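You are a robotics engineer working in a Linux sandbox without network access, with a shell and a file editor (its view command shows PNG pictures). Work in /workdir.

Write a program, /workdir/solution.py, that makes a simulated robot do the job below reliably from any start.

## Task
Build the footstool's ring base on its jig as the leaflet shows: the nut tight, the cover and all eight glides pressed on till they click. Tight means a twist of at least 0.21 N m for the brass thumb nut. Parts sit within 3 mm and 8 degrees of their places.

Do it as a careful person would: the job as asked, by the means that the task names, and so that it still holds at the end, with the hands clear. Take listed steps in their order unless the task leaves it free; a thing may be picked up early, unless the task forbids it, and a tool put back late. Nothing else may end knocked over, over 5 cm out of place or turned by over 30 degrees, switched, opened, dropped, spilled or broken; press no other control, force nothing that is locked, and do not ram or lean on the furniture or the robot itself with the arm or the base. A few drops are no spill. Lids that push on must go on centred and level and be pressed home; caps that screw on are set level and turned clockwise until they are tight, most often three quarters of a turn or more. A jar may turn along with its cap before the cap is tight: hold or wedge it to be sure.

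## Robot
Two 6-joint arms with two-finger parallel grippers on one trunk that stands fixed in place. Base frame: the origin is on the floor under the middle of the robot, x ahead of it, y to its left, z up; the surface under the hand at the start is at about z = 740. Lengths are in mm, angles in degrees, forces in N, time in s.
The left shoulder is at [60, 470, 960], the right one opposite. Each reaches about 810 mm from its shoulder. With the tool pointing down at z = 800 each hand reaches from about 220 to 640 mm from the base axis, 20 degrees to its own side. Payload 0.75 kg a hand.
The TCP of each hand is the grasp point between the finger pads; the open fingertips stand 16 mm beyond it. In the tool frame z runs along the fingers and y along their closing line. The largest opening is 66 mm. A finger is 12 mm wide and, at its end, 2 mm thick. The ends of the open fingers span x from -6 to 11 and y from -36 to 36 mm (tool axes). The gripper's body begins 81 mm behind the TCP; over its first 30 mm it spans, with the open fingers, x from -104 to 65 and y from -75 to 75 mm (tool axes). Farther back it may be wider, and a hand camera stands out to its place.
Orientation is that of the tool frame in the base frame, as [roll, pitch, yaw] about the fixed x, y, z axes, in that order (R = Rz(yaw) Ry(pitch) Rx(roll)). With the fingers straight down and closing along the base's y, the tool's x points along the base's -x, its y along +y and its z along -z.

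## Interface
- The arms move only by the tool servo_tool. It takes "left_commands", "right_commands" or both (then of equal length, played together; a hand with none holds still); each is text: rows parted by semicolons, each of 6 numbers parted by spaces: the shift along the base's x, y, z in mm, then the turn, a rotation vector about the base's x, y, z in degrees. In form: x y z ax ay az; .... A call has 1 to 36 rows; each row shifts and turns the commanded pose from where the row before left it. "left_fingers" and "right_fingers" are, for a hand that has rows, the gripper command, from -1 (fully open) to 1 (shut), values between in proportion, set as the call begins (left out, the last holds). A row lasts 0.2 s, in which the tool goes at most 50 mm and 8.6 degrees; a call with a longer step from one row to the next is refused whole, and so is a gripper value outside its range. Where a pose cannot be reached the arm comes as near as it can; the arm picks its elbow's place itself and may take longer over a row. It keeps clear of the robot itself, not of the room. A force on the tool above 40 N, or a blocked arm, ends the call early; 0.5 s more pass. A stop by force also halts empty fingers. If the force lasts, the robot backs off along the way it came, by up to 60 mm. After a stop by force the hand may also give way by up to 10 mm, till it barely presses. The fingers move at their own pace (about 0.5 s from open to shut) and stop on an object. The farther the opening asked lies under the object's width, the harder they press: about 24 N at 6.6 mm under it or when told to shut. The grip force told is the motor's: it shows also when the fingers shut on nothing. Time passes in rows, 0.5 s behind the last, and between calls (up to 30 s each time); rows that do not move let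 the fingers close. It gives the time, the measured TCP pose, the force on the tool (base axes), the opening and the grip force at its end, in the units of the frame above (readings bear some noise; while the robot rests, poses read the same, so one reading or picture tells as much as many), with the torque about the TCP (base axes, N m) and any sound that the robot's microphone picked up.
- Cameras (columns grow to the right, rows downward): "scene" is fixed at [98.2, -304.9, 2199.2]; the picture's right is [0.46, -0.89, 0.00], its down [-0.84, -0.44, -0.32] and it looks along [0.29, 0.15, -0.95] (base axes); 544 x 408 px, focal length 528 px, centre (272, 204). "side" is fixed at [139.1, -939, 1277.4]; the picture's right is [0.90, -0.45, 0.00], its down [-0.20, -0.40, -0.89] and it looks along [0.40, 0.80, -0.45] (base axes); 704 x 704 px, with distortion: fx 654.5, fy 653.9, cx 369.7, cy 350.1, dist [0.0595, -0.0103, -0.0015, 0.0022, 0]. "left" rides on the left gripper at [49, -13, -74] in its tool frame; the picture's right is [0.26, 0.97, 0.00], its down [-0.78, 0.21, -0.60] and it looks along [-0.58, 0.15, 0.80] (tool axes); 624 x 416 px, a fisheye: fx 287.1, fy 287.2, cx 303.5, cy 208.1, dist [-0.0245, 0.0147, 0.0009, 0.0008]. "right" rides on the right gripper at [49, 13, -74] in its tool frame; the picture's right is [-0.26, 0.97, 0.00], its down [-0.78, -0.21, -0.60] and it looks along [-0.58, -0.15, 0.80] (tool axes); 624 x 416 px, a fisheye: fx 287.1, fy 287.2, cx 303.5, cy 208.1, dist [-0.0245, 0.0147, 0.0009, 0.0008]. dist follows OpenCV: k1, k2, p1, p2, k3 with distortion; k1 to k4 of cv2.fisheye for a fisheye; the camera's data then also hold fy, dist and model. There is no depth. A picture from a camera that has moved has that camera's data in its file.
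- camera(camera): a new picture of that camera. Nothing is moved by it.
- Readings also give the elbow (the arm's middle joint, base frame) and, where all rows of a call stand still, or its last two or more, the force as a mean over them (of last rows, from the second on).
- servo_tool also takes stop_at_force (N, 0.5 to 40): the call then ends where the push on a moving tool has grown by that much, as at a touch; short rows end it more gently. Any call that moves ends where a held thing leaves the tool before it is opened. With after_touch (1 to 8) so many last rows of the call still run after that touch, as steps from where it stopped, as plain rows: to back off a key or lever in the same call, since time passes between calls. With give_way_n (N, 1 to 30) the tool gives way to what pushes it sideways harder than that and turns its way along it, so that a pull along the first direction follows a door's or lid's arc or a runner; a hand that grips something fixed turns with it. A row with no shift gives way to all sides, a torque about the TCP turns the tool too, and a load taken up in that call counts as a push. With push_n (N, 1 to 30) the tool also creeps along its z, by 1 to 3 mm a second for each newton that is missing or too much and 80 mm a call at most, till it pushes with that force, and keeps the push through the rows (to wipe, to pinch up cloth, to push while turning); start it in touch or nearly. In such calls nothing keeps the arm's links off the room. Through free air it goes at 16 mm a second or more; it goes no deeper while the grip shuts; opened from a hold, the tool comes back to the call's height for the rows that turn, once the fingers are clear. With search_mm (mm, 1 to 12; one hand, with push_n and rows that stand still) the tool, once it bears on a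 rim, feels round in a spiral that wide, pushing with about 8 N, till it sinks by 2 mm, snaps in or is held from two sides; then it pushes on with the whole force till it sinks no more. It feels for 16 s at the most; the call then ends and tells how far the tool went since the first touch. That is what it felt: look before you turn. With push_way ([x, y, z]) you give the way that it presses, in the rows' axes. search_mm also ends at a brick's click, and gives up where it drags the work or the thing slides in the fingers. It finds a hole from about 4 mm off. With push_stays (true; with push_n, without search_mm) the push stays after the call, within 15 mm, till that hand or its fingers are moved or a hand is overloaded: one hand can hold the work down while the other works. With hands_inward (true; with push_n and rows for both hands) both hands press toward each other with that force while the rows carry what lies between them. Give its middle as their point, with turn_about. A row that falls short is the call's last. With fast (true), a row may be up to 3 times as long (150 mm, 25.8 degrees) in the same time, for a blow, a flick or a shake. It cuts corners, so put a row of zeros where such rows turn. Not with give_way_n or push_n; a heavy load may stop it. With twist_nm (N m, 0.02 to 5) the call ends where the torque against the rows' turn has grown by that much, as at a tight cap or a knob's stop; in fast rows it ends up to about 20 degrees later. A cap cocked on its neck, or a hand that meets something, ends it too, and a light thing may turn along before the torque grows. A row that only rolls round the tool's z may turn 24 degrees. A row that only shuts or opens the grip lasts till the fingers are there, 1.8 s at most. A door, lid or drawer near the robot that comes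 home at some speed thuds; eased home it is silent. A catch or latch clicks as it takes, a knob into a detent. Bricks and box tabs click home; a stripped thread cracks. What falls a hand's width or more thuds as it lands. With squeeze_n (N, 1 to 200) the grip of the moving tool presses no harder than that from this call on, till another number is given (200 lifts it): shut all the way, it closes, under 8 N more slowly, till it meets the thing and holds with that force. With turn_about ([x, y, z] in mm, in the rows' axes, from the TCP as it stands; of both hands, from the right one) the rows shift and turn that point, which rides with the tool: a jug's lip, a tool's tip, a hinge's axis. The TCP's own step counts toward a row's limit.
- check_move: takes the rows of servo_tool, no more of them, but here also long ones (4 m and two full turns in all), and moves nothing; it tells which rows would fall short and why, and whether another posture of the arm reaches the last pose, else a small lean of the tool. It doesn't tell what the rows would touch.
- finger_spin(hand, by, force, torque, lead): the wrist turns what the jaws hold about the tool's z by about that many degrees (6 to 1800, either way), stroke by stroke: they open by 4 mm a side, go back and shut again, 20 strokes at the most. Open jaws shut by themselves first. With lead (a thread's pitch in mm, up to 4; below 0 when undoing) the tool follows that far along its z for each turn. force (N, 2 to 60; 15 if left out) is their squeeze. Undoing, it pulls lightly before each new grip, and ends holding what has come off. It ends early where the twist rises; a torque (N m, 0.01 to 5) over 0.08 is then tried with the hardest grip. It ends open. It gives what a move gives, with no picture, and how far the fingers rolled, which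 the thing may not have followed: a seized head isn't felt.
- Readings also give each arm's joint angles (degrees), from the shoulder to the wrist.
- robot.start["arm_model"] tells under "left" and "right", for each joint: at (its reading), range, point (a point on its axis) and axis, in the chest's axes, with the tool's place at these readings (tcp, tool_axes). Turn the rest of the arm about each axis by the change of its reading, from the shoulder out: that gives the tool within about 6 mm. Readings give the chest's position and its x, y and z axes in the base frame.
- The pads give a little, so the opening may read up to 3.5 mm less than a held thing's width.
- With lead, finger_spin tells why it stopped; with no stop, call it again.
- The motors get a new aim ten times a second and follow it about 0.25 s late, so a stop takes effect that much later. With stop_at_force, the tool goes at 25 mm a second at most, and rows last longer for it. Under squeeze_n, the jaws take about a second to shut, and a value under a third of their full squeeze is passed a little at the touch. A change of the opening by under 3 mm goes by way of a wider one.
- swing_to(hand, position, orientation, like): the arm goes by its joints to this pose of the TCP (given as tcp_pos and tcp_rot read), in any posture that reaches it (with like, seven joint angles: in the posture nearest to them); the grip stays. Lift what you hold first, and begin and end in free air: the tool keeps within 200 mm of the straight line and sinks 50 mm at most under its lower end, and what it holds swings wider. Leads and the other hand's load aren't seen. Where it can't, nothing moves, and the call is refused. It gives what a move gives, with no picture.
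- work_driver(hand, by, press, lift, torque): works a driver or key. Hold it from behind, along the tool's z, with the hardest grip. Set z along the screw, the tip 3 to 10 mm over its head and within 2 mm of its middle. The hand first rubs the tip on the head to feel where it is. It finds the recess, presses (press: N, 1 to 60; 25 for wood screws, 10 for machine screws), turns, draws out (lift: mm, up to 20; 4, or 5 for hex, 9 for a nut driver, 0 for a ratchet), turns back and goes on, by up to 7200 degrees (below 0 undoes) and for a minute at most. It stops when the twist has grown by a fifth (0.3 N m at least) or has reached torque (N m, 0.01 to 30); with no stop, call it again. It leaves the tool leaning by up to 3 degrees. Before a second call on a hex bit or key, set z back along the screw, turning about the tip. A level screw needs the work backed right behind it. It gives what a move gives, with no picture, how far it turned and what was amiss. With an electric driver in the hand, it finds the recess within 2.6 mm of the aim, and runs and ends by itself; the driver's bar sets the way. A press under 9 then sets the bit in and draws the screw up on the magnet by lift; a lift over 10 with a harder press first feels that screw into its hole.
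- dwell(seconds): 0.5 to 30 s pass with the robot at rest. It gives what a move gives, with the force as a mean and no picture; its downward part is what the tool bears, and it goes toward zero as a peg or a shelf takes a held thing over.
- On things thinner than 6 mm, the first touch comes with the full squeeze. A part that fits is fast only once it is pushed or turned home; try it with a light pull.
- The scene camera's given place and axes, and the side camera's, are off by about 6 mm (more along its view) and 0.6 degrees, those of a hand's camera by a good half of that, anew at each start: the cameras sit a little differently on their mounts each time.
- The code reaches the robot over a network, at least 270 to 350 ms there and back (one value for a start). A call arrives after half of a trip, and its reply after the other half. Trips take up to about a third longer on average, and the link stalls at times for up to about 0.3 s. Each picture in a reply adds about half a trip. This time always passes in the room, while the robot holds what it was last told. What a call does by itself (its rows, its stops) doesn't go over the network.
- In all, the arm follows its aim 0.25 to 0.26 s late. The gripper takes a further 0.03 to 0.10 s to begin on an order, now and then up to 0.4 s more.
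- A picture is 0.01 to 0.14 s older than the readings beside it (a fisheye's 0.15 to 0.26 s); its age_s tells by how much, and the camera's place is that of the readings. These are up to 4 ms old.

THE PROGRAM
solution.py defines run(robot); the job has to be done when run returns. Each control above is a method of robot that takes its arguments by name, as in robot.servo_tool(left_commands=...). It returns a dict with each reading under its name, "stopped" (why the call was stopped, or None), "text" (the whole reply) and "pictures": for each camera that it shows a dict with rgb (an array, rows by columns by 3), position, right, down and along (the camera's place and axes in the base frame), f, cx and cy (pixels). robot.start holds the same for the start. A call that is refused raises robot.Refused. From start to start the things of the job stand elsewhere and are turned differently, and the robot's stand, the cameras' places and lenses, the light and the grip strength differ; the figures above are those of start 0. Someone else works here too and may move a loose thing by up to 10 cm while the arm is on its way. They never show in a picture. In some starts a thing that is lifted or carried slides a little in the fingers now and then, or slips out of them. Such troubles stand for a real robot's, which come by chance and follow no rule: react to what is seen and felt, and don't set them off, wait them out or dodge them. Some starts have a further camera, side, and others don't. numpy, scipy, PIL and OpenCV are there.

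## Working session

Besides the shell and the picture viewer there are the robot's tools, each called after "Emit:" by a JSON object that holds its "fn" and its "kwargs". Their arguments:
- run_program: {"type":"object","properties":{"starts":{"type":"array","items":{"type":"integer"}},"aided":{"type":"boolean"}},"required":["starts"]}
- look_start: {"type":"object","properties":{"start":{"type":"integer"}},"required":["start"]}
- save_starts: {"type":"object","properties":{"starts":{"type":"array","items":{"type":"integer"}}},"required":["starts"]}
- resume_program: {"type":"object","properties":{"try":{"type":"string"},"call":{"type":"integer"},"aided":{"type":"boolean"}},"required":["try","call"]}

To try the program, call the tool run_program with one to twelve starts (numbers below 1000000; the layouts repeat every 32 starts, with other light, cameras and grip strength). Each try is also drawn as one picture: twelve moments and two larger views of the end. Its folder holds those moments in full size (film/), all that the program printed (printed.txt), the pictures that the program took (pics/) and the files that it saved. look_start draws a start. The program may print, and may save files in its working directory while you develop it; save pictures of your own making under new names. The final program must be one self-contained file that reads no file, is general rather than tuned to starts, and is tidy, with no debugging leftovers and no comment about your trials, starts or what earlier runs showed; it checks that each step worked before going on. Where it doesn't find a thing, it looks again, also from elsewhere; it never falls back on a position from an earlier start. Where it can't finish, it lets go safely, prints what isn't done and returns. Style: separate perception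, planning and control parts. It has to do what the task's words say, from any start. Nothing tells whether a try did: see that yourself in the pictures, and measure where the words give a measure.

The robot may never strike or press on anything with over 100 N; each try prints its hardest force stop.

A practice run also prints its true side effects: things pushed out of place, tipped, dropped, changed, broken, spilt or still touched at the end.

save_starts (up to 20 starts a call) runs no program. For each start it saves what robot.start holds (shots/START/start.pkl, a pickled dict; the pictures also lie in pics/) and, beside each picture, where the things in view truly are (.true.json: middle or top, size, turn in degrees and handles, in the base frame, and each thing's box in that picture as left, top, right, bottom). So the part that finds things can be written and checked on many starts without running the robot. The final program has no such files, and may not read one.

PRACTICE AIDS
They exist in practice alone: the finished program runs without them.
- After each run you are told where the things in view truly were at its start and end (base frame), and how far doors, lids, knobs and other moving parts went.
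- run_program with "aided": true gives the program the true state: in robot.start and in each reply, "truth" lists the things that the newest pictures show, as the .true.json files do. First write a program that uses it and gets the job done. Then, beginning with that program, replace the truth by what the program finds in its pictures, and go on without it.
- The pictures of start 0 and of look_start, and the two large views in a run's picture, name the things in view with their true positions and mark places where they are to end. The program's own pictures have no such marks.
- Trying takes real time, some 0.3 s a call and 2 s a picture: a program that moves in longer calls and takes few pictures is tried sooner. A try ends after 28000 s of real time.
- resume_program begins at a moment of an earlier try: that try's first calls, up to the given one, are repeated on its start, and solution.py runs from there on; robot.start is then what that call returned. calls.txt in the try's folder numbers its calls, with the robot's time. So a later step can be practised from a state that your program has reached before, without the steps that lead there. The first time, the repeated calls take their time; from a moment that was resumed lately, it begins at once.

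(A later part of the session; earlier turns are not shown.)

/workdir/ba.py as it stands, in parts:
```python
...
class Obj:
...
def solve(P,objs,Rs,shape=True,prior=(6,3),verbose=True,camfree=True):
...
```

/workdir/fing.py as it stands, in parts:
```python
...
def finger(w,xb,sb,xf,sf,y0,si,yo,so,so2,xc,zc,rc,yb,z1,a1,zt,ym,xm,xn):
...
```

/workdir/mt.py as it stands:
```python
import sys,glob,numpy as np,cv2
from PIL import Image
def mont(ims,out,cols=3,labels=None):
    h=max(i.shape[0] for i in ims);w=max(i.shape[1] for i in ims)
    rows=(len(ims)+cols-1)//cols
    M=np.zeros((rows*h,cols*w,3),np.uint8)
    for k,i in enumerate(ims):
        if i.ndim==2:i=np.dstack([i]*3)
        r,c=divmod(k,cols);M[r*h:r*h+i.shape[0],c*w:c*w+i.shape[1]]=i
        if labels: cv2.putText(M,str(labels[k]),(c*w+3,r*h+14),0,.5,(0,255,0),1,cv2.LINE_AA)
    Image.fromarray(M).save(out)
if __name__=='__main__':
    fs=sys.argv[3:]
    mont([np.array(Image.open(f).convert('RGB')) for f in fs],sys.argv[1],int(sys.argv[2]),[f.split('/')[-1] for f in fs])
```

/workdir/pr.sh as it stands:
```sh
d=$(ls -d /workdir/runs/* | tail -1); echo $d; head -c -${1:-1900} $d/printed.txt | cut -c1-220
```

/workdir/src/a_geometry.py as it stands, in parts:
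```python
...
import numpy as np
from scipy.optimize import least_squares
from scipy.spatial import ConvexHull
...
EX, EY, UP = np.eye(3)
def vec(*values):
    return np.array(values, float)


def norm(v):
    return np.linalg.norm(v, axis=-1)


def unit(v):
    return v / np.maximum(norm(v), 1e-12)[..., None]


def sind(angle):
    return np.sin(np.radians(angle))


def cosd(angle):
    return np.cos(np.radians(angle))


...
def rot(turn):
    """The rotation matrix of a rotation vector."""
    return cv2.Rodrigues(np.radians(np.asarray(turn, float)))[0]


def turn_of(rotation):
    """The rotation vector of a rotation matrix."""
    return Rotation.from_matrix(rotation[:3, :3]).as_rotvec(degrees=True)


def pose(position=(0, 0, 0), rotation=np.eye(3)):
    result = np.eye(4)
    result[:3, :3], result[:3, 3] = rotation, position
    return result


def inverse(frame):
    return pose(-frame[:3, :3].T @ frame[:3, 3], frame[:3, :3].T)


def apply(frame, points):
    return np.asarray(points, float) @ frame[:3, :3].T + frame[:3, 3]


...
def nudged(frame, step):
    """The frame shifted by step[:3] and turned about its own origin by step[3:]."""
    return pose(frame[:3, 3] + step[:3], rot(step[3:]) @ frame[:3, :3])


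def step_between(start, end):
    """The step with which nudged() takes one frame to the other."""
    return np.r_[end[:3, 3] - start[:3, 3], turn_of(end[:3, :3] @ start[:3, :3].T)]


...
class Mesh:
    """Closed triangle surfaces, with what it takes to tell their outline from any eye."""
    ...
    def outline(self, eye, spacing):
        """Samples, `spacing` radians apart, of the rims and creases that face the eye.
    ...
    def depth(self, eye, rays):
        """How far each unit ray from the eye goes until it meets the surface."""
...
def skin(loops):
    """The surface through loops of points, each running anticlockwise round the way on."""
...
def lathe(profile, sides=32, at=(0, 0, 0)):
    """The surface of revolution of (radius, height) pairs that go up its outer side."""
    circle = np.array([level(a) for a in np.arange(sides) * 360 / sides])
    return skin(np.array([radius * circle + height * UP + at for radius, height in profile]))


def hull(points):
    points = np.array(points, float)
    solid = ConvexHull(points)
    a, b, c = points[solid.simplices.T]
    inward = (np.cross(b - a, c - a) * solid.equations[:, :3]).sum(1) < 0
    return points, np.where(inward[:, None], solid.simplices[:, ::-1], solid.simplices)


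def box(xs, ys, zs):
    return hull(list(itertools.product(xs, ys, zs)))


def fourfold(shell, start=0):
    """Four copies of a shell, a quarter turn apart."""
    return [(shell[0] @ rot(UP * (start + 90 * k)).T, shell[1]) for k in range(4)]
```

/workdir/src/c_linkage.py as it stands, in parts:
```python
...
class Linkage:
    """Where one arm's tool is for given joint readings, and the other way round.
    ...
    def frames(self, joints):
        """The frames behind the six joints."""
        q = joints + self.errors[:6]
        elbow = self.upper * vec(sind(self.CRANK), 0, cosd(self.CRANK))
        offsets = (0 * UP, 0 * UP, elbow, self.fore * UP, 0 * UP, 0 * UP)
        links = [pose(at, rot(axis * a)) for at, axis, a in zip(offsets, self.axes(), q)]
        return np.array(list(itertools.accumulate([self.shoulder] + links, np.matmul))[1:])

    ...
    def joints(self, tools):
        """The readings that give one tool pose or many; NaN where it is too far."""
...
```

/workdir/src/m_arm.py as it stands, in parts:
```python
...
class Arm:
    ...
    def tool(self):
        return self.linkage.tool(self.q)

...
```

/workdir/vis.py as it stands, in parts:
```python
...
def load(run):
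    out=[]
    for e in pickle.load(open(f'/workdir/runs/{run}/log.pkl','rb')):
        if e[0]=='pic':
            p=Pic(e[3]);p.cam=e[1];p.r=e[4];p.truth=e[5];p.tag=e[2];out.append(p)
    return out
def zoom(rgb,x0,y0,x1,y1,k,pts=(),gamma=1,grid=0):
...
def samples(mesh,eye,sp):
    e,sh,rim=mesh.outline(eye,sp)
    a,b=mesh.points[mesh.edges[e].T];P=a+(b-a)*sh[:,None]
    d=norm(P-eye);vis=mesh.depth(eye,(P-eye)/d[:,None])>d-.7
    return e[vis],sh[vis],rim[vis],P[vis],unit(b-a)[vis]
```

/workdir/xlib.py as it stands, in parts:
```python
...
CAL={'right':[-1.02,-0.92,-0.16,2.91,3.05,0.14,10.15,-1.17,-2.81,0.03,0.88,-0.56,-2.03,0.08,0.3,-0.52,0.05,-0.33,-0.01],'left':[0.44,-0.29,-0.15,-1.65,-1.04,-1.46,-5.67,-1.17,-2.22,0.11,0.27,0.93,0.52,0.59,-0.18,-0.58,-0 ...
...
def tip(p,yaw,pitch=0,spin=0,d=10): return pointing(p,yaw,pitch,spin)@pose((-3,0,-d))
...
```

```bash
cd /workdir; sh pr.sh 1900 | cut -c1-160; cat > t.py <<'E'
from xlib import *
L=pickle.load(open('runs/018_start5/log.pkl','rb'))
K=Linkage('left');q0=None
for i,e in enumerate(L[47:76]):
    if e[0]!='move':continue
    r=e[3];T=pose(r['left_tcp_pos'],Rotation.from_euler('xyz',r['left_tcp_rot'],degrees=True).as_matrix());q=K.joints(T)
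    if q0 is None:aim=T;c0=q
    else:
        for row in e[1]['left_commands'].split(';'):aim=nudged(aim,np.array(row.split(),float))
        c=K.joints(aim);print(i+48,'dc',(c-c0).round(2),'dq',(q-q0).round(2),'trail',(c-q).round(2));c0=c
    q0=q
E
python3 t.py
```

```text
/workdir/runs/018_start5
[0.25 0.73 0.36 0.12 0.15 0.34] [0.32 0.74 0.26 0.06 0.18 0.3 ]
17 down r [ 324.3 -369.3  759.9] [-0.6  0.  -1.2 -0.1  0.5 -0.3] F [-1.4 -1.4  2.9] [0.03 0.09 0.  ] w 59.8 0.1
18 shut r [ 324.6 -368.6  759.4] [-0.4  0.7 -1.7 -0.3  0.4 -0.2] F [-2.97, -1.42, 2.33] [0.04 0.05 0.1 ] w 41.1 21.8
19 lift r [ 324.4 -367.7  802. ]  F [ 3.8  0.9 -4.8] [ 0.   -0.13 -0.02] w 41.1 22.0
   held cover [323.0, -366.0, 793.0] yaw -176.0 tilt 0
26 hover r [460.9  71.3 854.7] [-1.6 -0.7 20.  -0.3  0.3  0.2] F [ 3.   4.  -0.5] [ 0.06 -0.08 -0.05] w 41.1 21.7
   hover cover [463.0, 74.0, 846.0] yaw 125.0 tilt 0
33 hover r [461.   71.6 846.9] [-0.9  0.3 14.7  0.1  0.3  0. ] F [ 8.5 13.8 -2.5] [0.01 0.03 0.05] w 41.1 22.2
34 in r [462.5  70.5 838.9] [ 0.6 -0.8  6.7  0.  -0.1 -0.3] F [2.  1.6 2.7] [-0.06  0.13  0.05] w 41.1 22.0
35 open r [463.   69.5 835.4]  F [2.68, 3.9, 1.65] [-0.09  0.1  -0.03] w 60.2 0.0
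   free cover [464.0, 74.0, 825.0] yaw 125.0 tilt 0
44 hover l [465.7  73.9 862.7] [-0.4  2.   9.9  0.3  0.  -0.5] F [ 0.1 -0.1  1.4] [-0.03 -0.01  0.08] w 0.0 16.9
45 touch l [466.9  70.6 856.5] [ 0.7 -1.2  3.7 -0.1 -0.4  0.1] F [ 2.1 -2.2  2.7] [ 0.09  0.02 -0.13] w 0.0 17.4
46 press4 l [464.8  72.6 851.9]  F [-7.09, 6.94, 0.64] [-0.07 -0.1  -0.05] w 0.0 17.2
   !! 47 {'heard': 'snap'}
47 press8 l [465.   72.7 850.6]  F [2.71, -2.52, 8.3] [-0.16 -0.18 -0.05] w 0.0 17.4
   pressed cover [464.0, 74.0, 824.0] yaw 125.0 tilt 0
5 [ 0.6 -1.1  0.7 -0.1 -0.1 -0.1];5 [ 0.6 -0.1  0.4  0.   0.  -0.1];5 [ 1.  -0.3  1.1 -0.1 -0.3  0.3];5 [-0.6  1.1 -0.4  0.5  0.5  0.3];5 [-0.6  0.7 -1.6  0.2  
50 dc [-0.    1.56 -0.72  0.01  0.47 -0.  ] dq [-0.03  0.03 -0.14  0.1   0.1  -0.02] trail [ 0.03  1.52 -0.58 -0.09  0.37  0.02]
51 dc [-0.    0.14 -0.45 -0.34  0.3   0.  ] dq [-0.01 -0.2  -0.08 -0.3  -0.01 -0.03] trail [ 0.04  1.87 -0.95 -0.13  0.68  0.05]
52 dc [-0.    0.36 -0.4   0.44  0.33 -0.  ] dq [-0.02  0.22 -0.72  0.5   0.5   0.02] trail [ 0.06  2.01 -0.62 -0.19  0.52  0.03]
53 dc [ 0.55  0.18  0.82 -0.53 -0.44  0.01] dq [ 0.12  0.32  0.43 -0.5  -0.04 -0.01] trail [ 0.5   1.88 -0.23 -0.22  0.12  0.05]
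54 dc [ 0.   -1.63 -0.4   0.43 -0.25 -0.01] dq [-0.01  0.08 -0.73  0.2   0.05  0.  ] trail [ 0.51  0.17  0.1   0.01 -0.19  0.05]
55 dc [-0.01  0.05  0.81  0.02 -0.05  0.78] dq [ 0.02 -0.26  0.52  0.11 -0.27  0.42] trail [ 0.48  0.48  0.39 -0.08  0.04  0.41]
56 dc [ 0.01  1.63 -0.96 -0.37  0.58 -0.99] dq [ 0.07  0.07  0.16 -0.41  0.28 -0.34] trail [ 0.42  2.04 -0.74 -0.05  0.34 -0.24]
57 dc [-0.56  0.15 -0.37  0.53 -0.4  -0.01] dq [-0.18  0.31 -0.76  0.59  0.05 -0.14] trail [ 0.03  1.89 -0.35 -0.11 -0.11 -0.11]
58 dc [ 0.59 -1.53  1.12 -0.52 -0.22  0.86] dq [ 0.08  0.1  -0.12 -0.3   0.12  0.06] trail [ 0.55  0.26  0.89 -0.33 -0.44  0.69]
59 dc [-0.   -0.23  0.49  0.   -0.25  0.11] dq [ 0.    0.   -0.04  0.    0.04  0.  ] trail [ 0.55  0.02  1.42 -0.32 -0.74  0.8 ]
60 dc [-0.83 -0.39  1.23 -0.02 -0.84 -0.95] dq [-0.34 -0.41  1.9  -0.01 -1.29 -0.18] trail [ 0.06  0.04  0.74 -0.34 -0.29  0.03]
61 dc [ 0.   -0.06 -1.09 -0.    0.69 -0.09] dq [-0.   -0.11 -0.8  -0.2   0.8   0.01] trail [ 0.06  0.1   0.44 -0.14 -0.41 -0.07]
62 dc [-0.    1.57  0.44  0.45 -0.55 -0.11] dq [-0.02 -0.14  0.99  0.5  -1.25 -0.04] trail [ 0.08  1.8  -0.1  -0.19  0.3  -0.15]
63 dc [ 0.    0.21 -1.33 -0.53  1.16 -0.06] dq [ 0.02  0.24 -1.17 -0.41  1.44 -0.36] trail [ 0.06  1.76 -0.27 -0.31  0.02  0.14]
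64 dc [-0.01  0.05  0.84  0.37 -0.83  0.96] dq [-0.02 -0.05  0.22  0.02 -0.69  0.57] trail [ 0.07  1.86  0.35  0.04 -0.13  0.54]
65 dc [ 1.08 -2.02  1.3   0.11 -0.29  0.3 ] dq [ 0.79 -0.19  0.9   0.01 -0.22  0.18] trail [ 0.37  0.03  0.75  0.14 -0.2   0.66]
66 dc [-0.68 -0.45  0.26  0.1  -0.02  0.12] dq [-0.22 -0.82  0.75  0.1  -0.53  0.27] trail [-0.1   0.4   0.26  0.14  0.31  0.51]
67 dc [ 0.01  1.79 -1.27 -0.02  0.93 -0.82] dq [-0.02  0.11 -0.23  0.01  0.72  0.  ] trail [-0.07  2.09 -0.78  0.11  0.52 -0.31]
68 dc [ 0.    0.3  -0.34 -0.   -0.46 -0.15] dq [-0.04  0.09 -0.15  0.08 -0.53 -0.45] trail [-0.03  2.3  -0.97  0.03  0.59 -0.01]
69 dc [ 0.56  0.22 -0.19 -0.3   0.68  0.98] dq [ 0.03  0.71 -1.05 -0.07  1.42  0.57] trail [ 0.5   1.8  -0.1  -0.21 -0.16  0.4 ]
70 dc [ 0.15 -2.75  3.74 -0.02 -2.72 -0.85] dq [ 0.21 -1.12  2.99 -0.13 -2.66 -0.37] trail [ 0.43  0.17  0.64 -0.1  -0.21 -0.09]
71 dc [-0.57 -0.3   0.12  0.35  0.59  0.85] dq [ 0.02 -0.48  0.63  0.02  0.25  0.42] trail [-0.15  0.36  0.14  0.23  0.13  0.34]
72 dc [-0.09  1.58 -1.26  0.06  0.13 -0.92] dq [-0.09  0.19 -0.99  0.08  0.21 -0.49] trail [-0.15  1.75 -0.14  0.22  0.06 -0.09]
73 dc [-0.01  0.04  0.93  0.02 -0.42  0.92] dq [-0.01 -0.04  0.84  0.01 -0.61  0.37] trail [-0.14  1.83 -0.05  0.22  0.25  0.46]
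74 dc [ 0.01 -0.03 -0.93 -0.02  0.76 -0.8 ] dq [ 0.    0.08 -0.13  0.01  0.46  0.02] trail [-0.13  1.72 -0.85  0.2   0.54 -0.35]
75 dc [-0.16  1.14 -2.87 -0.01  1.44 -0.31] dq [-0.13  0.82 -2.98 -0.02  1.67 -0.48] trail [-0.16  2.04 -0.73  0.22  0.31 -0.17]
76 dc [-0.01  0.36  0.62  0.02 -0.52  0.85] dq [-0.03  0.52  0.16  0.02 -0.29  0.36] trail [-0.14  1.88 -0.27  0.22  0.09  0.31]
```

```bash
cd /workdir; cat > t.py <<'E'
from xlib import *
L=pickle.load(open('runs/018_start5/log.pkl','rb'))
K=Linkage('left');q0=None;E=[]
for i,e in enumerate(L[47:76]):
    if e[0]!='move':continue
    r=e[3];T=pose(r['left_tcp_pos'],Rotation.from_euler('xyz',r['left_tcp_rot'],degrees=True).as_matrix());q=np.delete(r['left_joint angles'],2);E.append(step_between(K.tool(q),T))
    if q0 is None:aim=T;c0=q
    else:
        for row in e[1]['left_commands'].split(';'):aim=nudged(aim,np.array(row.split(),float))
        c=K.joints(aim)
        if i>10 and i<24:print(i+48,'dc',(c-c0).round(2),'dq',(q-q0).round(2),'trail',(c-q).round(2))
        c0=c
    q0=q
print(np.mean(E,0),np.std(E,0))
for e in L[47:55]:
    if e[0]=='move':print(e[3]['right_tcp_pos'],e[3]['right_tcp_rot'],e[3]['right_joint angles'])
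from vis import load
for h in('left','right'):
    E=[];F=[];K=Linkage(h)
    for p in load('009_start5')+load('011_start5'):
        if p.cam==h:
            r=p.r;T=pose(r[h+'_tcp_pos'],Rotation.from_euler('xyz',r[h+'_tcp_rot'],degrees=True).as_matrix())
            a=inverse(T)@p.read;E.append(np.r_[a[:3,3],turn_of(a)]);a=inverse(K.tool(np.delete(r[h+'_joint angles'],2)))@p.read;F.append(np.r_[a[:3,3],turn_of(a)])
    print(len(E),np.mean(E,0),np.std(E,0),np.mean(F,0),np.std(F,0))
print([e[3]['right'] for e in L if e[0]=='pic'][0],[e[3]['position'] for e in L if e[0]=='pic'][0])
E
python3 t.py
```

```text
59 dc [-0.   -0.23  0.49  0.   -0.25  0.11] dq [0.  0.  0.  0.  0.  0.1] trail [ 0.5   0.01  1.47 -0.31 -0.79  0.77]
60 dc [-0.83 -0.39  1.23 -0.02 -0.84 -0.95] dq [-0.4 -0.2  1.6  0.  -1.1 -0.3] trail [ 0.07 -0.18  1.09 -0.33 -0.53  0.12]
61 dc [ 0.   -0.06 -1.09 -0.    0.69 -0.09] dq [ 0.  -0.2 -0.6 -0.2  0.6  0. ] trail [ 0.07 -0.03  0.6  -0.13 -0.45  0.02]
62 dc [-0.    1.57  0.44  0.45 -0.55 -0.11] dq [ 0.  -0.1  0.8  0.5 -1.1  0. ] trail [ 0.07  1.63  0.24 -0.18  0.11 -0.09]
63 dc [ 0.    0.21 -1.33 -0.53  1.16 -0.06] dq [ 0.   0.1 -0.8 -0.4  1.3 -0.3] trail [ 0.07  1.74 -0.29 -0.32 -0.03  0.15]
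64 dc [-0.01  0.05  0.84  0.37 -0.83  0.96] dq [ 0.   0.   0.   0.  -0.7  0.5] trail [ 0.06  1.79  0.55  0.06 -0.16  0.61]
65 dc [ 1.08 -2.02  1.3   0.11 -0.29  0.3 ] dq [ 0.8  0.   0.7  0.1 -0.1  0.2] trail [ 0.35 -0.23  1.15  0.06 -0.36  0.72]
66 dc [-0.68 -0.45  0.26  0.1  -0.02  0.12] dq [-0.3 -0.9  0.9  0.1 -0.5  0.3] trail [-0.04  0.22  0.51  0.06  0.12  0.53]
67 dc [ 0.01  1.79 -1.27 -0.02  0.93 -0.82] dq [ 0.   0.  -0.1  0.   0.6  0. ] trail [-0.03  2.01 -0.66  0.04  0.45 -0.29]
68 dc [ 0.    0.3  -0.34 -0.   -0.46 -0.15] dq [ 0.   0.2 -0.4  0.  -0.3 -0.4] trail [-0.03  2.11 -0.6   0.04  0.29 -0.03]
69 dc [ 0.56  0.22 -0.19 -0.3   0.68  0.98] dq [ 0.   0.7 -0.9  0.   1.2  0.5] trail [ 0.53  1.63  0.11 -0.26 -0.23  0.45]
70 dc [ 0.15 -2.75  3.74 -0.02 -2.72 -0.85] dq [ 0.3 -1.2  3.1 -0.2 -2.7 -0.4] trail [ 0.38  0.08  0.75 -0.08 -0.24 -0.01]
71 dc [-0.57 -0.3   0.12  0.35  0.59  0.85] dq [ 0.  -0.4  0.4  0.1  0.4  0.4] trail [-0.19  0.18  0.47  0.17 -0.05  0.44]
[-0.06  0.18  0.25 -0.03 -0.03  0.07] [0.21 0.23 0.32 0.04 0.04 0.06]
[399.8, -294.7, 917.3] [-177.0, 3.6, -144.3] [28.6, 7.8, 0.0, 108.5, -2.9, 59.8, -5.6]
[399.8, -294.8, 917.4] [-177.0, 3.6, -144.3] [28.6, 7.8, 0.0, 108.5, -2.9, 59.8, -5.6]
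[399.7, -294.8, 917.5] [-177.0, 3.6, -144.3] [28.6, 7.7, 0.0, 108.5, -2.9, 59.8, -5.6]
[399.7, -294.9, 917.5] [-177.0, 3.6, -144.3] [28.6, 7.7, 0.0, 108.5, -2.9, 59.8, -5.6]
[399.7, -294.9, 917.6] [-177.0, 3.6, -144.3] [28.6, 7.7, 0.0, 108.5, -2.9, 59.8, -5.6]
[399.7, -294.9, 917.6] [-177.0, 3.7, -144.3] [28.6, 7.7, 0.0, 108.5, -2.9, 59.8, -5.6]
[399.7, -295.0, 917.7] [-177.0, 3.7, -144.3] [28.6, 7.7, 0.0, 108.5, -2.9, 59.8, -5.7]
16 [ 48.13 -12.91 -74.17 -31.07 -23.99  72.45] [0.53 0.59 0.19 0.08 0.11 0.06] [ 48.24 -13.03 -74.44 -31.1  -24.01  72.38] [0.35 0.43 0.34 0.08 0.11 0.05]
31 [ 48.54  12.75 -73.13 -25.62 -33.28 100.91] [0.29 0.26 0.16 0.08 0.05 0.04] [ 48.55  12.76 -73.41 -25.64 -33.32 100.94] [0.26 0.28 0.28 0.07 0.05 0.05]
[-0.98 -0.2   0.09] [ 338.2 -445.2  843. ]
```

```bash
cd /workdir; cat > t.py <<'E'
from fing import *
import xlib
from xlib import Linkage,CAL
def link(h):
    x=np.array(CAL[h]);c=vec(49,13*(1 if h=='right' else -1),-74);x[13:16]+=c-rot(x[16:19])@c;return Linkage(h,x)
par,G=pickle.load(open('v/fing.pkl','rb'))
P=[p for r in('009_start5','010_start5','011_start5','013_start5','014_start5','007_start5') for p in load(r) if p.cam=='side']
print(len(P),[p.tag for p in P])
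J=pose((464,74,1.2));o=Obj('r',ring,dict(ro=157.2,ri=133.5,z0=818.3,z1=833.9,c=3.65,rp=145,pr=3.45,ph=848.5,pt=1,br=10.9,bh=843.8),J,'dark',sp=.004)
o2=Obj('t',tray,dict(x0=-154.4,x1=123.4,y0=-408.4,y1=-200.6,z1=749),pose((464,74,0)),'wood',sp=.004)
p=P[0];p.i=0;p.free=np.ones(p.rgb.shape[:2],np.uint8);solve([p],[o,o2],[12,10,8,6,4,3,2,2],False,(6,.6));print(step_between(p.read,p.T));Ts=p.T
ims=[]
for k,h in((0,'right'),(0,'left'),(2,'left'),(4,'left'),(len(P)-1,'left'),(len(P)-1,'right')):
    p=P[k];p.T=Ts;T=link(h).tool(q6(p.r,h));w=p.r[h+'_width'];eye=apply(inverse(T),p.T[:3,3])
    ms=[finger(w,**par),Mesh(box((-32,22),(w/2+5,w/2+42),(-95,-62)),box((-32,22),(-w/2-42,-w/2-5),(-95,-62))),Mesh(box((-104,-58),(-22,22),(-135,-95))),Mesh(box((-32,32),(-52,52),(-135,-81))),Mesh(box((39,65),(13*link(h).sign-11,13*link(h).sign+11),(-96,-68))),Mesh(box((-22,22),(-26,26),(-215,-135)))]
    pts=[(p.px(apply(T,samples(m,eye,.004)[3])),c) for m,c in zip(ms,[(0,255,0),(255,255,0),(0,255,255),(255,0,255),(255,0,0),(0,0,255)])]
    c=p.px(apply(T,(-10,0,-90)))[0].astype(int);s=int(150*654/norm(eye));c=np.clip(c,s,704-s)
    ims.append(cv2.resize(zoom(p.rgb,c[0]-s,c[1]-s,c[0]+s,c[1]+s,3,pts,.5),(560,560),interpolation=cv2.INTER_AREA))
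mont(ims,'v/a.png',3)
E
python3 t.py
```

```text
8 ['leg hover', 'leg hover', 'leg hover', 'leg hover', 'leg hover', 'grip', 'grip', 'grip']
{'r': 0.51, 't': 0.29} {'left': np.float64(0.0), 'right': np.float64(0.0)}
[ 4.68  6.11 -2.93  0.2  -0.01 -0.18]
```

View /workdir/v/a.png

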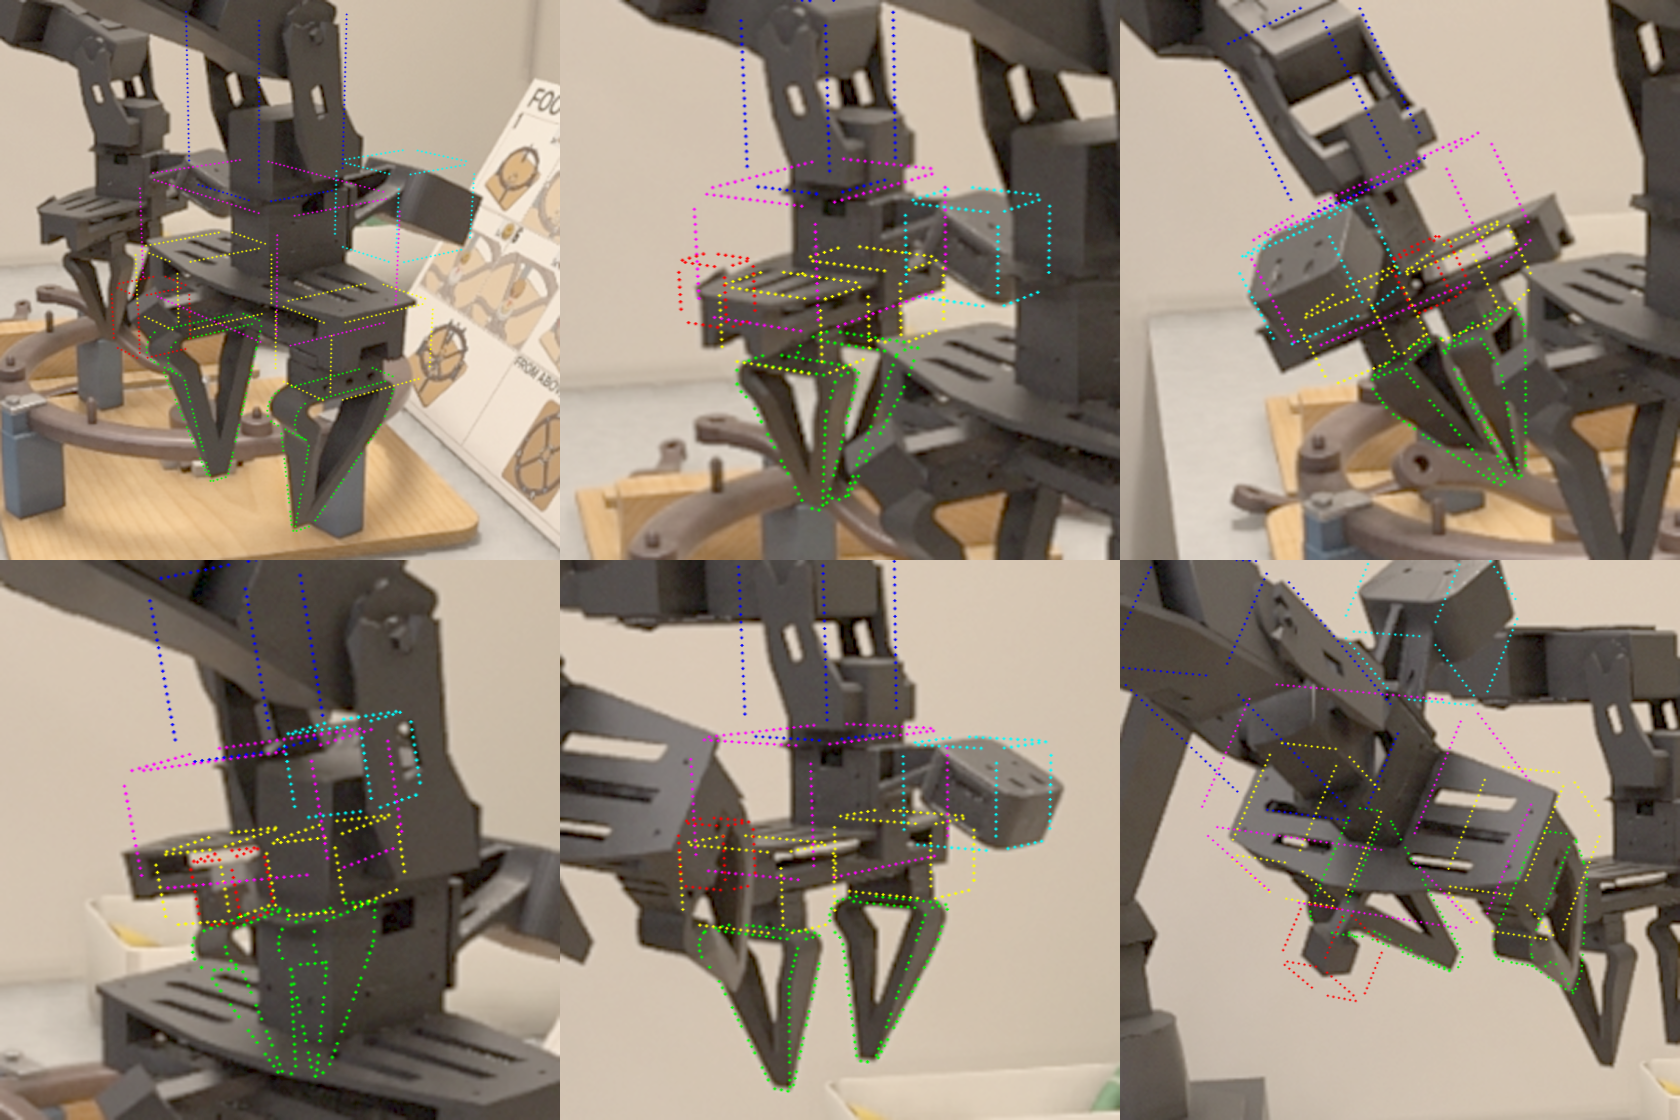

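```bash
cd /workdir; df -h . | tail -1; cat > t.py <<'E'
from ba import *
d=pickle.load(open('v/ba4.pkl','rb'))
def show(x,ind=0):
    if isinstance(x,dict):
        if all(np.isscalar(v) for v in x.values()):print({k:round(float(v),2) for k,v in x.items()})
        else:
            for k,v in x.items():print(k,end=' ');show(v)
    elif isinstance(x,(list,tuple)):
        for v in x:show(v)
    elif isinstance(x,str):print(x,end=' ')
    elif hasattr(x,'par'):print(x.name,end=' ');show(x.par)
show(d)
E
python3 t.py | awk '!s[$0]++' | cut -c1-520
```

```text
/dev/vda        252G  1.9G   80G   3% /
ring {'ro': 157.2, 'ri': 133.49, 'z0': 818.3, 'z1': 833.89, 'c': 3.64, 'rp': 145.33, 'pr': 3.43, 'ph': 848.45, 'pt': 1.0, 'br': 10.93, 'bh': 843.82}
nest {'a': 25.63, 'b': 35.96, 'l': 15.9, 'z0': 754.0, 'z1': 764.63, 'zc': 760.26, 'ac': 28.36}
plate {'h': 165.0, 'z1': 753.19, 'r': 25.23}
glide {'r': 10.83, 'h': 14.18, 'c': 1.55}
tray {'x0': -154.38, 'x1': 123.43, 'y0': -408.36, 'y1': -200.63, 'z1': 749.0}
rack {'x0': -154.85, 'x1': 104.12, 'y0': 205.42, 'y1': 394.87, 'z1': 747.3, 'bx0': -140.19, 'bx1': 89.84, 'a0': 227.24, 'a1': 257.75, 'az': 795.29, 'b0': 351.69, 'b1': 367.85, 'bz': 754.76}
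clip {'a': 141.6, 'b': 170.22, 'w': 8.69, 'z0': 834.0, 'z1': 837.55, 'ang': 22.5}
post {'a': 131.93, 'b': 169.75, 'w': 11.7, 'z0': 754.0, 'z1': 818.0, 'ang': 22.5}
hub {'b': 24.43, 'bh': 6.73, 'nr': 19.36, 'f0': 28.86, 'f1': 39.06, 'fr': 27.84, 'pd': 19.56, 'pr': 2.94, 'ph': 43.59, 'pt': 0.12, 'ptop': 46.79, 'sr': 3.04, 'top': 67.55}
stud {'b': 24.43, 'bh': 6.73, 'nr': 19.36, 'f0': 28.86, 'f1': 39.06, 'fr': 27.84, 'pd': 19.56, 'pr': 2.94, 'ph': 43.59, 'pt': 0.12, 'ptop': 46.79, 'sr': 3.04, 'top': 67.55}
disc {'r': 26.91, 'h': 7.82, 'ri': 4.55}
nut {'r': 15.74, 'h': 12.6, 'ri': 4.98, 'c': 1.0}
cover {'r': 21.41, 'h': 20.04, 'c': 4.87}
leg {'L': 124.92, 'r0': 8.51, 'h0': 9.84, 'i0': 3.9, 'r1': 11.02, 'z1': 41.55, 'h1': 51.47, 'i1': 4.39, 'c': 1.81, 'z_0': 5.76, 'z_1': 6.88, 'z_2': 15.99, 'z_3': 28.78, 'z_4': 40.55, 'z_5': 46.07, 'z_6': 45.56, 'w0': 5.67, 'w1': 8.22, 'w2': 8.23, 'w3': 8.18, 'w4': 8.51, 't0': 4.86, 't1': 4.54, 't2': 4.23, 't3': 4.84, 't4': 4.74}
```

```bash
cd /workdir; cat > src/b_shapes.py <<'E'
# ======================================================================================
# Shapes: the parts, the fixtures and the hand. Origins lie at the bottom.
# ======================================================================================

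TABLE = 740
PLATE_HALF, PLATE_TOP = 165, 14.7
RING_RADIUS, RING_BOTTOM, RING_TOP, PIN_TOP = 145.2, 79.4, 95, 114
POST_ANGLE = 22.5
HUB_PINS, FLANGE_TOP, STUD_TOP = 20, 40, 69
LEG_SPAN = 125
FINGERTIP, PAD_MIDDLE, WIDEST = 16.8, 3.0, 66

# How the logarithms of red, green and blue mostly grow from a thing out over its rim.
DARK, BLUE, WOOD = vec(0.7, 0.3, 0), vec(1, 0, -1), vec(-1, 0, 1)
BRASS, PALE, PLAIN = vec(0, -0.6, 1), vec(0, 0, -1), vec(0, 0, 0)


class Shape:
    """A mesh made of pieces of different tones.

    It looks the same after a turn by `period` degrees about its z; 0 means round."""

    def __init__(self, name, period, *pieces):
        self.name, self.period = name, period
        self.mesh = Mesh(*[shell for _, *shells in pieces for shell in shells])
        self.tones = np.array([tone for tone, *shells in pieces for _ in shells])
        self.low, self.high = self.mesh.points.min(0), self.mesh.points.max(0)
        self.middle = (self.low + self.high) / 2
        self.radius, self.height = self.high[1], self.high[2]
        self.extent = norm(self.mesh.points - self.middle).max()


def rounded(half_x, half_y, corner, steps=4):
    """The outline of a rectangle with rounded corners, anticlockwise."""
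    signs = ((1, 1), (-1, 1), (-1, -1), (1, -1))
    return np.array([(sx * (half_x - corner) + corner * cosd(90 * k + a),
                      sy * (half_y - corner) + corner * sind(90 * k + a))
                     for k, (sx, sy) in enumerate(signs) for a in np.linspace(0, 90, steps)])


def washer(radius, hole, low, high, at=(0, 0, 0), sides=32):
    return lathe([(hole, low), (radius, low), (radius, high), (hole, high), (hole, low)], sides, at)


def cap(radius, height, edge, hole, depth):
    """A puck with a rounded top edge and a hole from below."""
    shoulder = rounded(radius, height, edge)[:4]
    return lathe([(0, depth), (hole, depth), (hole, 0), (radius, 0), *shoulder, (0, height)], 40)


def pin(radius, low, high, x, foot=()):
    shaft = [(radius, high - 1.3 * radius), (0.25 * radius, high), (0, high)]
    return lathe([*foot, (radius, low), *shaft], 20, (x, 0, 0))


leg_height = CubicSpline(np.linspace(6, 119, 7), (5.5, 6.6, 15.5, 28.0, 39.6, 44.9, 44.6))


def leg_bar():
    loops = []
    for x in np.linspace(6, 119, 22):
        across = unit(vec(-leg_height(x, 1), 0, 1))
        section = rounded(np.interp(x, (6, 16, 30), (5.7, 7.3, 8.2)), 4.6, 1.8)
        loops.append(vec(x, 0, leg_height(x)) + section @ np.array([EY, across]))
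    return skin(np.array(loops))


def jig_pieces():
    section = rounded(11.85, (RING_TOP - RING_BOTTOM) / 2, 3.65)
    section += (RING_RADIUS, (RING_TOP + RING_BOTTOM) / 2)
    boss = [(10.9, RING_TOP), (10.9, RING_TOP + 10)]
    bar = ((25.65, PLATE_TOP), (36, PLATE_TOP), (36, 25.8), (28.4, 25.8), (25.65, 21.5))
    plate = rounded(PLATE_HALF, PLATE_HALF, 25, 7)
    return [
        (DARK, lathe([*section, section[0]], 96),
         *fourfold(pin(3.45, RING_TOP, PIN_TOP, RING_RADIUS), 45),
         *fourfold(pin(3.45, RING_TOP + 10, PIN_TOP, RING_RADIUS, boss))),
        (WOOD, hull([(x, y, z) for x, y in plate for z in (0, PLATE_TOP)])),
        (BLUE, *fourfold(box((132, 170), (-11.7, 11.7), (PLATE_TOP, RING_BOTTOM)), POST_ANGLE)),
        (PLAIN, *fourfold(box((142, 170), (-8.7, 8.7), (RING_TOP, 98.7)), POST_ANGLE)),
        (PALE, *fourfold(hull([(x, y, z) for x, z in bar for y in (-15.9, 15.9)])))]


JIG = Shape("jig", 90, *jig_pieces())
TRAY = Shape("tray", 180, (WOOD, box((-139, 139), (-104, 104), (0, 9))))
RACK = Shape("rack", 360, (WOOD, box((-129.5, 129.5), (-95, 95), (0, 9))),
             (PLAIN, box((-115, 115), (-73, -42.4), (9, 56.8)),
              box((-115, 115), (51.6, 67.8), (9, 16.8))))
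HUB = Shape("hub", 90,
            (DARK, box((-24.6, 24.6), (-24.6, 24.6), (0, 7.3)),
             lathe([(19.4, 7.3), (19.4, 29.7), (27.9, 29.7), (27.9, FLANGE_TOP),
                    (0, FLANGE_TOP)], 48),
             *fourfold(pin(2.95, FLANGE_TOP, 47.5, HUB_PINS), 45)),
            (PLAIN, lathe([(3.8, FLANGE_TOP), (3.8, STUD_TOP), (0, STUD_TOP)], 16)))
LEG = Shape("leg", 360, (DARK, leg_bar(), washer(8.5, 3.9, 0, 10),
                         washer(11, 4.4, 40, 50, (LEG_SPAN, 0, 0))))
DISC = Shape("clamp disc", 0, (PLAIN, washer(27, 4.55, 0, 8, sides=48)))
NUT = Shape("thumb nut", 0, (BRASS, washer(15.8, 4.5, 0, 12, sides=36)))
COVER = Shape("cover", 0, (PLAIN, cap(21.4, 21, 4.85, 18, 15)))
GLIDE = Shape("glide", 0, (BLUE, cap(10.9, 14.2, 1.55, 3.9, 10)))
PARTS = {HUB: 1, LEG: 4, DISC: 1, NUT: 1, COVER: 1, GLIDE: 8}


@dataclass(eq=False)
class Thing:
    shape: Shape
    frame: np.ndarray

    @property
    def middle(self):
        return apply(self.frame, self.shape.middle)


def finger_loops(opening):
    """The cross-sections of the finger on the tool's +y side, from its root to its tip."""
    rungs = [(-48.9 + 8.63 * sind(a), 18.86 + 8.63 * cosd(a), 25.9)
             for a in np.linspace(-70, 50, 8)]
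    rungs += [(16 - back, 8.49 + 0.2 * back, 2.1 + 0.446 * back - 0.677 * (back / 50) ** 2)
              for back in np.linspace(54.8, 16 - FINGERTIP, 5)]
    loops = []
    for z, front, outer in rungs:
        rear, inner = -1.84 - 0.362 * (16 - z), 0.04 + 0.101 * (16 - z)
        loops.append([(rear, inner, z), (front, inner, z), (front, outer, z), (rear, outer, z)])
    return np.array(loops) + EY * opening / 2


def fingers_shape(opening):
    loops = finger_loops(opening)
    loops = np.r_[[np.tile(loops[0].mean(0), (4, 1))], loops, [np.tile(loops[-1].mean(0), (4, 1))]]
    return Shape("fingers", 360, (DARK, skin(loops), skin(loops[:, ::-1] * (1, -1, 1))))


def finger_roots(opening):
    """The boxes between the fingers and the gripper's rail."""
    inner, outer = opening / 2 + 5, opening / 2 + 27
    return [((-30, 21), (inner, outer), (-81, -56)), ((-30, 21), (-outer, -inner), (-81, -56))]


# The gripper's rail, the wrist, the hand camera and the bracket on the far side of the wrist.
HAND_BOXES = [((-27, 27), (-75, 75), (-99, -79)), ((-25, 25), (-28, 28), (-220, -99)),
              ((37, 65), (-24, 24), (-92, -68)), ((-104, -25), (-22, 22), (-135, -95))]


E
sed -i 's/^from scipy.optimize import least_squares/from scipy.interpolate import CubicSpline\nfrom scipy.optimize import least_squares/' src/a_geometry.py
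cat > src/d_picture.py <<'E'
# ======================================================================================
# Perception: pictures, and fitting shapes to their edges
# ======================================================================================

def sample(image, pixels, method=cv2.INTER_LINEAR):
    """The image's values at any array of pixel positions; zero outside of it."""
    flat = pixels.reshape(-1, 2).astype(np.float32)
    block = np.resize(flat, (len(flat) // 1024 + 1, 1024, 2))
    values = cv2.remap(image, block, None, method).reshape((-1,) + image.shape[2:])
    return values[:len(flat)].reshape(pixels.shape[:-1] + image.shape[2:])


class Picture:
    """A picture with its lens and its camera's pose. `free` marks the usable pixels."""

    def __init__(self, data):
        self.rgb = data["rgb"]
        self.focal = vec(data["f"], data.get("fy", data["f"]))
        self.centre = vec(data["cx"], data["cy"])
        self.fisheye = data.get("model") == "fisheye"
        self.distortion = np.r_[data.get("dist", []), np.zeros(5)][:5]
        left, _, right = np.linalg.svd(np.transpose([data[k] for k in ("right", "down", "along")]))
        self.frame = pose(data["position"], left @ right)
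        self.colours = cv2.GaussianBlur(self.rgb.astype(np.float32), (0, 0), 0.6)
        self.logs = np.log(self.colours + 20)
        height, width = self.rgb.shape[:2]
        self.free = np.zeros((height, width), np.uint8)
        self.free[3:-3, 3:-3] = 1
        if self.fisheye:
            rows, columns = np.ogrid[:height, :width]
            self.free[np.hypot(columns - width / 2, rows - height / 2) > 0.48 * width] = 0

    @property
    def eye(self):
        return self.frame[:3, 3]

    def pixels(self, points):
        x, y, z = np.moveaxis((points - self.eye) @ self.frame[:3, :3], -1, 0)
        k = self.distortion
        if self.fisheye:
            across = np.hypot(x, y) + 1e-9
            angle = np.arctan2(across, z)
            s = angle * angle
            gain = angle * (1 + s * (k[0] + s * (k[1] + s * (k[2] + s * k[3])))) / across
            gain = np.where(angle < 1.6, gain, angle / across)
            return np.stack([x * gain, y * gain], -1) * self.focal + self.centre
        x, y = np.clip([x / np.maximum(z, 1), y / np.maximum(z, 1)], -1.2, 1.2)
        s = x * x + y * y
        gain = 1 + s * (k[0] + s * (k[1] + s * k[4])) + 2 * k[2] * y + 2 * k[3] * x
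        return np.stack([x * gain + k[3] * s, y * gain + k[2] * s], -1) * self.focal + self.centre

    def shows(self, pixels):
        return sample(self.free, pixels, cv2.INTER_NEAREST) > 0

    def block(self, points, margin):
        """Marks the convex outline of these points as unusable."""
        corners = cv2.convexHull(self.pixels(points).astype(np.int32))
        cv2.fillConvexPoly(self.free, corners, 0)
        cv2.polylines(self.free, [corners], True, 0, 2 * margin + 1)

    def slopes(self, blur):
        """The steps of the log colours across edges, along the columns and along the rows."""
        soft = cv2.GaussianBlur(self.logs, (0, 0), blur) * (2.5 * np.hypot(blur, 1) / 8)
        return [cv2.Sobel(soft, -1, *way) * self.free[..., None] for way in ((1, 0), (0, 1))]


def hidden(points, eye, things):
    """Which points lie behind one of the things."""
    behind = np.zeros(len(points), bool)
    rays, distances = unit(points - eye), norm(points - eye)
    for thing in things:
        near = norm(np.cross(rays, thing.middle - eye)) < thing.shape.extent
        if near.any():
            local = apply(inverse(thing.frame), eye), rays[near] @ thing.frame[:3, :3]
            behind[near] |= thing.shape.mesh.depth(*local) < distances[near] - 2.5
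    return behind


class Outline:
    """Points on those edges of a thing that one picture should show."""

    def __init__(self, thing, picture, others=(), spacing=None):
        self.picture, mesh = picture, thing.shape.mesh
        eye = apply(inverse(thing.frame), picture.eye)
        size = thing.shape.extent / norm(eye - thing.shape.middle)
        spacing = spacing or np.clip(size / 14, 1.5 / picture.focal[0], 0.016)
        edges, shares, rim = mesh.outline(eye, spacing)
        a, b = mesh.points[mesh.edges[edges].T]
        points = a + (b - a) * shares[:, None]
        seen = picture.shows(picture.pixels(apply(thing.frame, points)))
        rays = points[seen] - eye
        seen[seen] = mesh.depth(eye, unit(rays)) > norm(rays) - 0.7
        seen[seen] = ~hidden(apply(thing.frame, points[seen]), picture.eye, others)
        edges, self.points, self.rim = edges[seen], points[seen], rim[seen]
        self.along = unit(b - a)[seen]
        outward = unit(np.cross(self.along, self.points - eye))
        bulge = mesh.normals[mesh.edge_faces[edges]].sum(1)
        self.outward = np.where((outward * bulge).sum(1, keepdims=True) < 0, -outward, outward)
        self.tones = thing.shape.tones[mesh.edge_shell[edges]] * self.rim[:, None]
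        self.toned = self.tones.any(1)

    def project(self, frames):
        """The points, their pixels and their outward normals, at one pose or many."""
        turns = np.swapaxes(frames[..., :3, :3], -1, -2)
        points = self.points @ turns + frames[..., None, :3, 3]
        pixels = self.picture.pixels(points)
        along = unit(self.picture.pixels(points + 0.1 * self.along @ turns) - pixels)
        outward = self.picture.pixels(points + 0.1 * self.outward @ turns) - pixels
        return points, pixels, unit(outward - along * (outward * along).sum(-1, keepdims=True))

    def evidence(self, frame, frames, blur):
        """How well the picture's edges bear out each of many poses that are like `frame`."""
        normals = self.project(frame)[2].astype(np.float32)
        across, down = self.picture.slopes(blur)
        scores = []
        for some in np.array_split(frames, len(frames) * len(self.points) // 200000 + 1):
            points = self.points @ np.swapaxes(some[:, :3, :3], 1, 2) + some[:, None, :3, 3]
            pixels = self.picture.pixels(points)
            step = sample(across, pixels) * normals[:, :1] + sample(down, pixels) * normals[:, 1:]
            size = np.sqrt(np.einsum("nmc,nmc->nm", step, step) / 3)
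            toned = np.maximum(np.einsum("nmc,mc->nm", step, self.tones), 0)
            plain = np.where(self.toned, 0.4, np.where(self.rim, 1, 0.6)) * size / (size + 0.15)
            scores.append(np.maximum(toned / (toned + 0.15), plain).sum(1))
        return np.concatenate(scores)

    def measure(self, frame, reach):
        """Seeks the edge within `reach` pixels of each point.

        Returns the points, how their pixels move outward for a shift, the edges' offsets,
        and how clear these edges are."""
        picture = self.picture
        points, pixels, normals = self.project(frame)
        places = np.arange(-reach - 1, reach + 1.01, 0.5)
        line = pixels[:, None] + places[:, None] * normals[:, None]
        colours = sample(picture.colours, line, cv2.INTER_CUBIC)
        steps = (colours[:, 2:] - colours[:, :-2]) / (colours.mean(1, keepdims=True) + 20)
        toned = np.einsum("nmc,nc->nm", steps, self.tones)
        usable = picture.shows(line)
        usable = usable[:, 2:] & usable[:, :-2]
        strength = norm(steps) / 1.7 * np.where(toned < 0, 0.35, 1) * usable
        before, here, after = strength[:, :-2], strength[:, 1:-1], strength[:, 2:]
        peaks = (here > before) & (here >= after) & usable[:, :-2] & usable[:, 2:]
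        places = places[2:-2]
        best = (np.sqrt(here) * peaks * np.exp(-0.5 * (places / reach) ** 2)).argmax(1)
        before, here, after, found = (a[np.arange(len(best)), best]
                                      for a in (before, here, after, peaks))
        bend = np.minimum(before - 2 * here + after, -1e-9)
        offsets = places[best] + 0.25 * np.clip((before - after) / bend, -1, 1)
        gains = [((picture.pixels(points + 0.01 * axis) - pixels) * normals).sum(1) / 0.01
                 for axis in np.eye(3)]
        return points, np.transpose(gains), offsets, np.clip((here - 0.015) / 0.045, 0, 1) * found


class Doubt:
    """How far a pose may be off: by `spread` mm and degrees, along and about a frame's axes."""

    def __init__(self, about, *spread):
        self.about, self.spread = about, np.array(spread, float)

    def poses(self, frame, steps):
        """The frame after each of these steps."""
        moves = np.tile(np.eye(4), (len(steps), 1, 1))
        moves[:, :3, 3] = steps[:, :3]
        moves[:, :3, :3] = Rotation.from_rotvec(steps[:, 3:], degrees=True).as_matrix()
        return self.about @ moves @ inverse(self.about) @ frame


def lattice(**ranges):
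    """All steps made of x, y, z, rx, ry and rz, each given as (farthest, spacing)."""
    axes = []
    for name in ("x", "y", "z", "rx", "ry", "rz"):
        farthest, spacing = ranges.get(name, (0, 1))
        count = int(farthest / spacing + 1e-6)
        axes.append(np.arange(-count, count + 1.0) * spacing)
    return np.stack(np.meshgrid(*axes), -1).reshape(-1, 6)


def search(thing, frames, pictures, blur, others=(), spacing=None):
    """The one of many poses of a thing that the pictures bear out best."""
    outlines = [Outline(thing, picture, others, spacing) for picture in pictures]
    scores = sum(o.evidence(thing.frame, frames, blur) for o in outlines if len(o.points))
    return frames[np.argmax(scores)]


@dataclass
class Fit:
    frame: np.ndarray
    share: float = 0  # of the rim that should show, how much was found in its place
    detail: float = 0  # the same for rim and creases together
    count: int = 0  # points of the rim that should show
    information: np.ndarray = None  # on a step in the axes of the doubt


def fit(thing, doubt, pictures, others=(), reaches=(4, 3, 2, 2, 1.5), start=None):
    """Moves a thing, within the doubt on its pose, till its edges lie on those in the pictures."""
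    frame = thing.frame if start is None else start
    into = inverse(doubt.about)
    step = step_between(np.eye(4), into @ frame @ inverse(thing.frame) @ doubt.about)
    outlined, prior = None, np.diag(1 / doubt.spread ** 2)
    for reach in reaches:
        if outlined is None or norm(step_between(outlined, frame)) > 1.5:
            outlines = [Outline(Thing(thing.shape, frame), picture, others) for picture in pictures]
            outlines, outlined = [o for o in outlines if o.rim.sum() > 4], frame
            if not outlines:
                return Fit(frame)
        points, gains, offsets, clear = map(
            np.concatenate, zip(*[o.measure(frame, reach) for o in outlines]))
        gains = gains @ doubt.about[:3, :3]
        rows = np.c_[gains, np.radians(np.cross(apply(into, points) - step[:3], gains))]
        noise = max(reach / 5, 0.4)
        weights = 0.3 * clear / (noise ** 2 + offsets ** 2)
        information = rows.T @ (rows * weights[:, None])
        change = np.linalg.solve(information + prior, rows.T @ (weights * offsets) - prior @ step)
        step = np.r_[step[:3] + change[:3], turn_of(rot(change[3:]) @ rot(step[3:]))]
        frame = doubt.poses(thing.frame, step[None])[0]
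    hits = np.minimum(2 * clear, 1) * np.exp(-0.5 * ((offsets - rows @ change) / 0.7) ** 2)
    rim = np.concatenate([o.rim for o in outlines])
    return Fit(frame, hits[rim].mean(), hits.mean(), rim.sum(), information)


E
cat > build.py <<'E'
import glob,sys
def text(): return ''.join(open(f).read().rstrip('\n')+'\n\n\n' for f in sorted(glob.glob('/workdir/src/[a-z]_*.py'))).rstrip('\n')+'\n'
if __name__=='__main__':
    open('/workdir/core.py','w').write(text())
    if len(sys.argv)>1: open('/workdir/solution.py','w').write(text()+('' if sys.argv[1]=='final' else '\n\n'+open(sys.argv[1]).read()))
E
```

```text
(no output)
```

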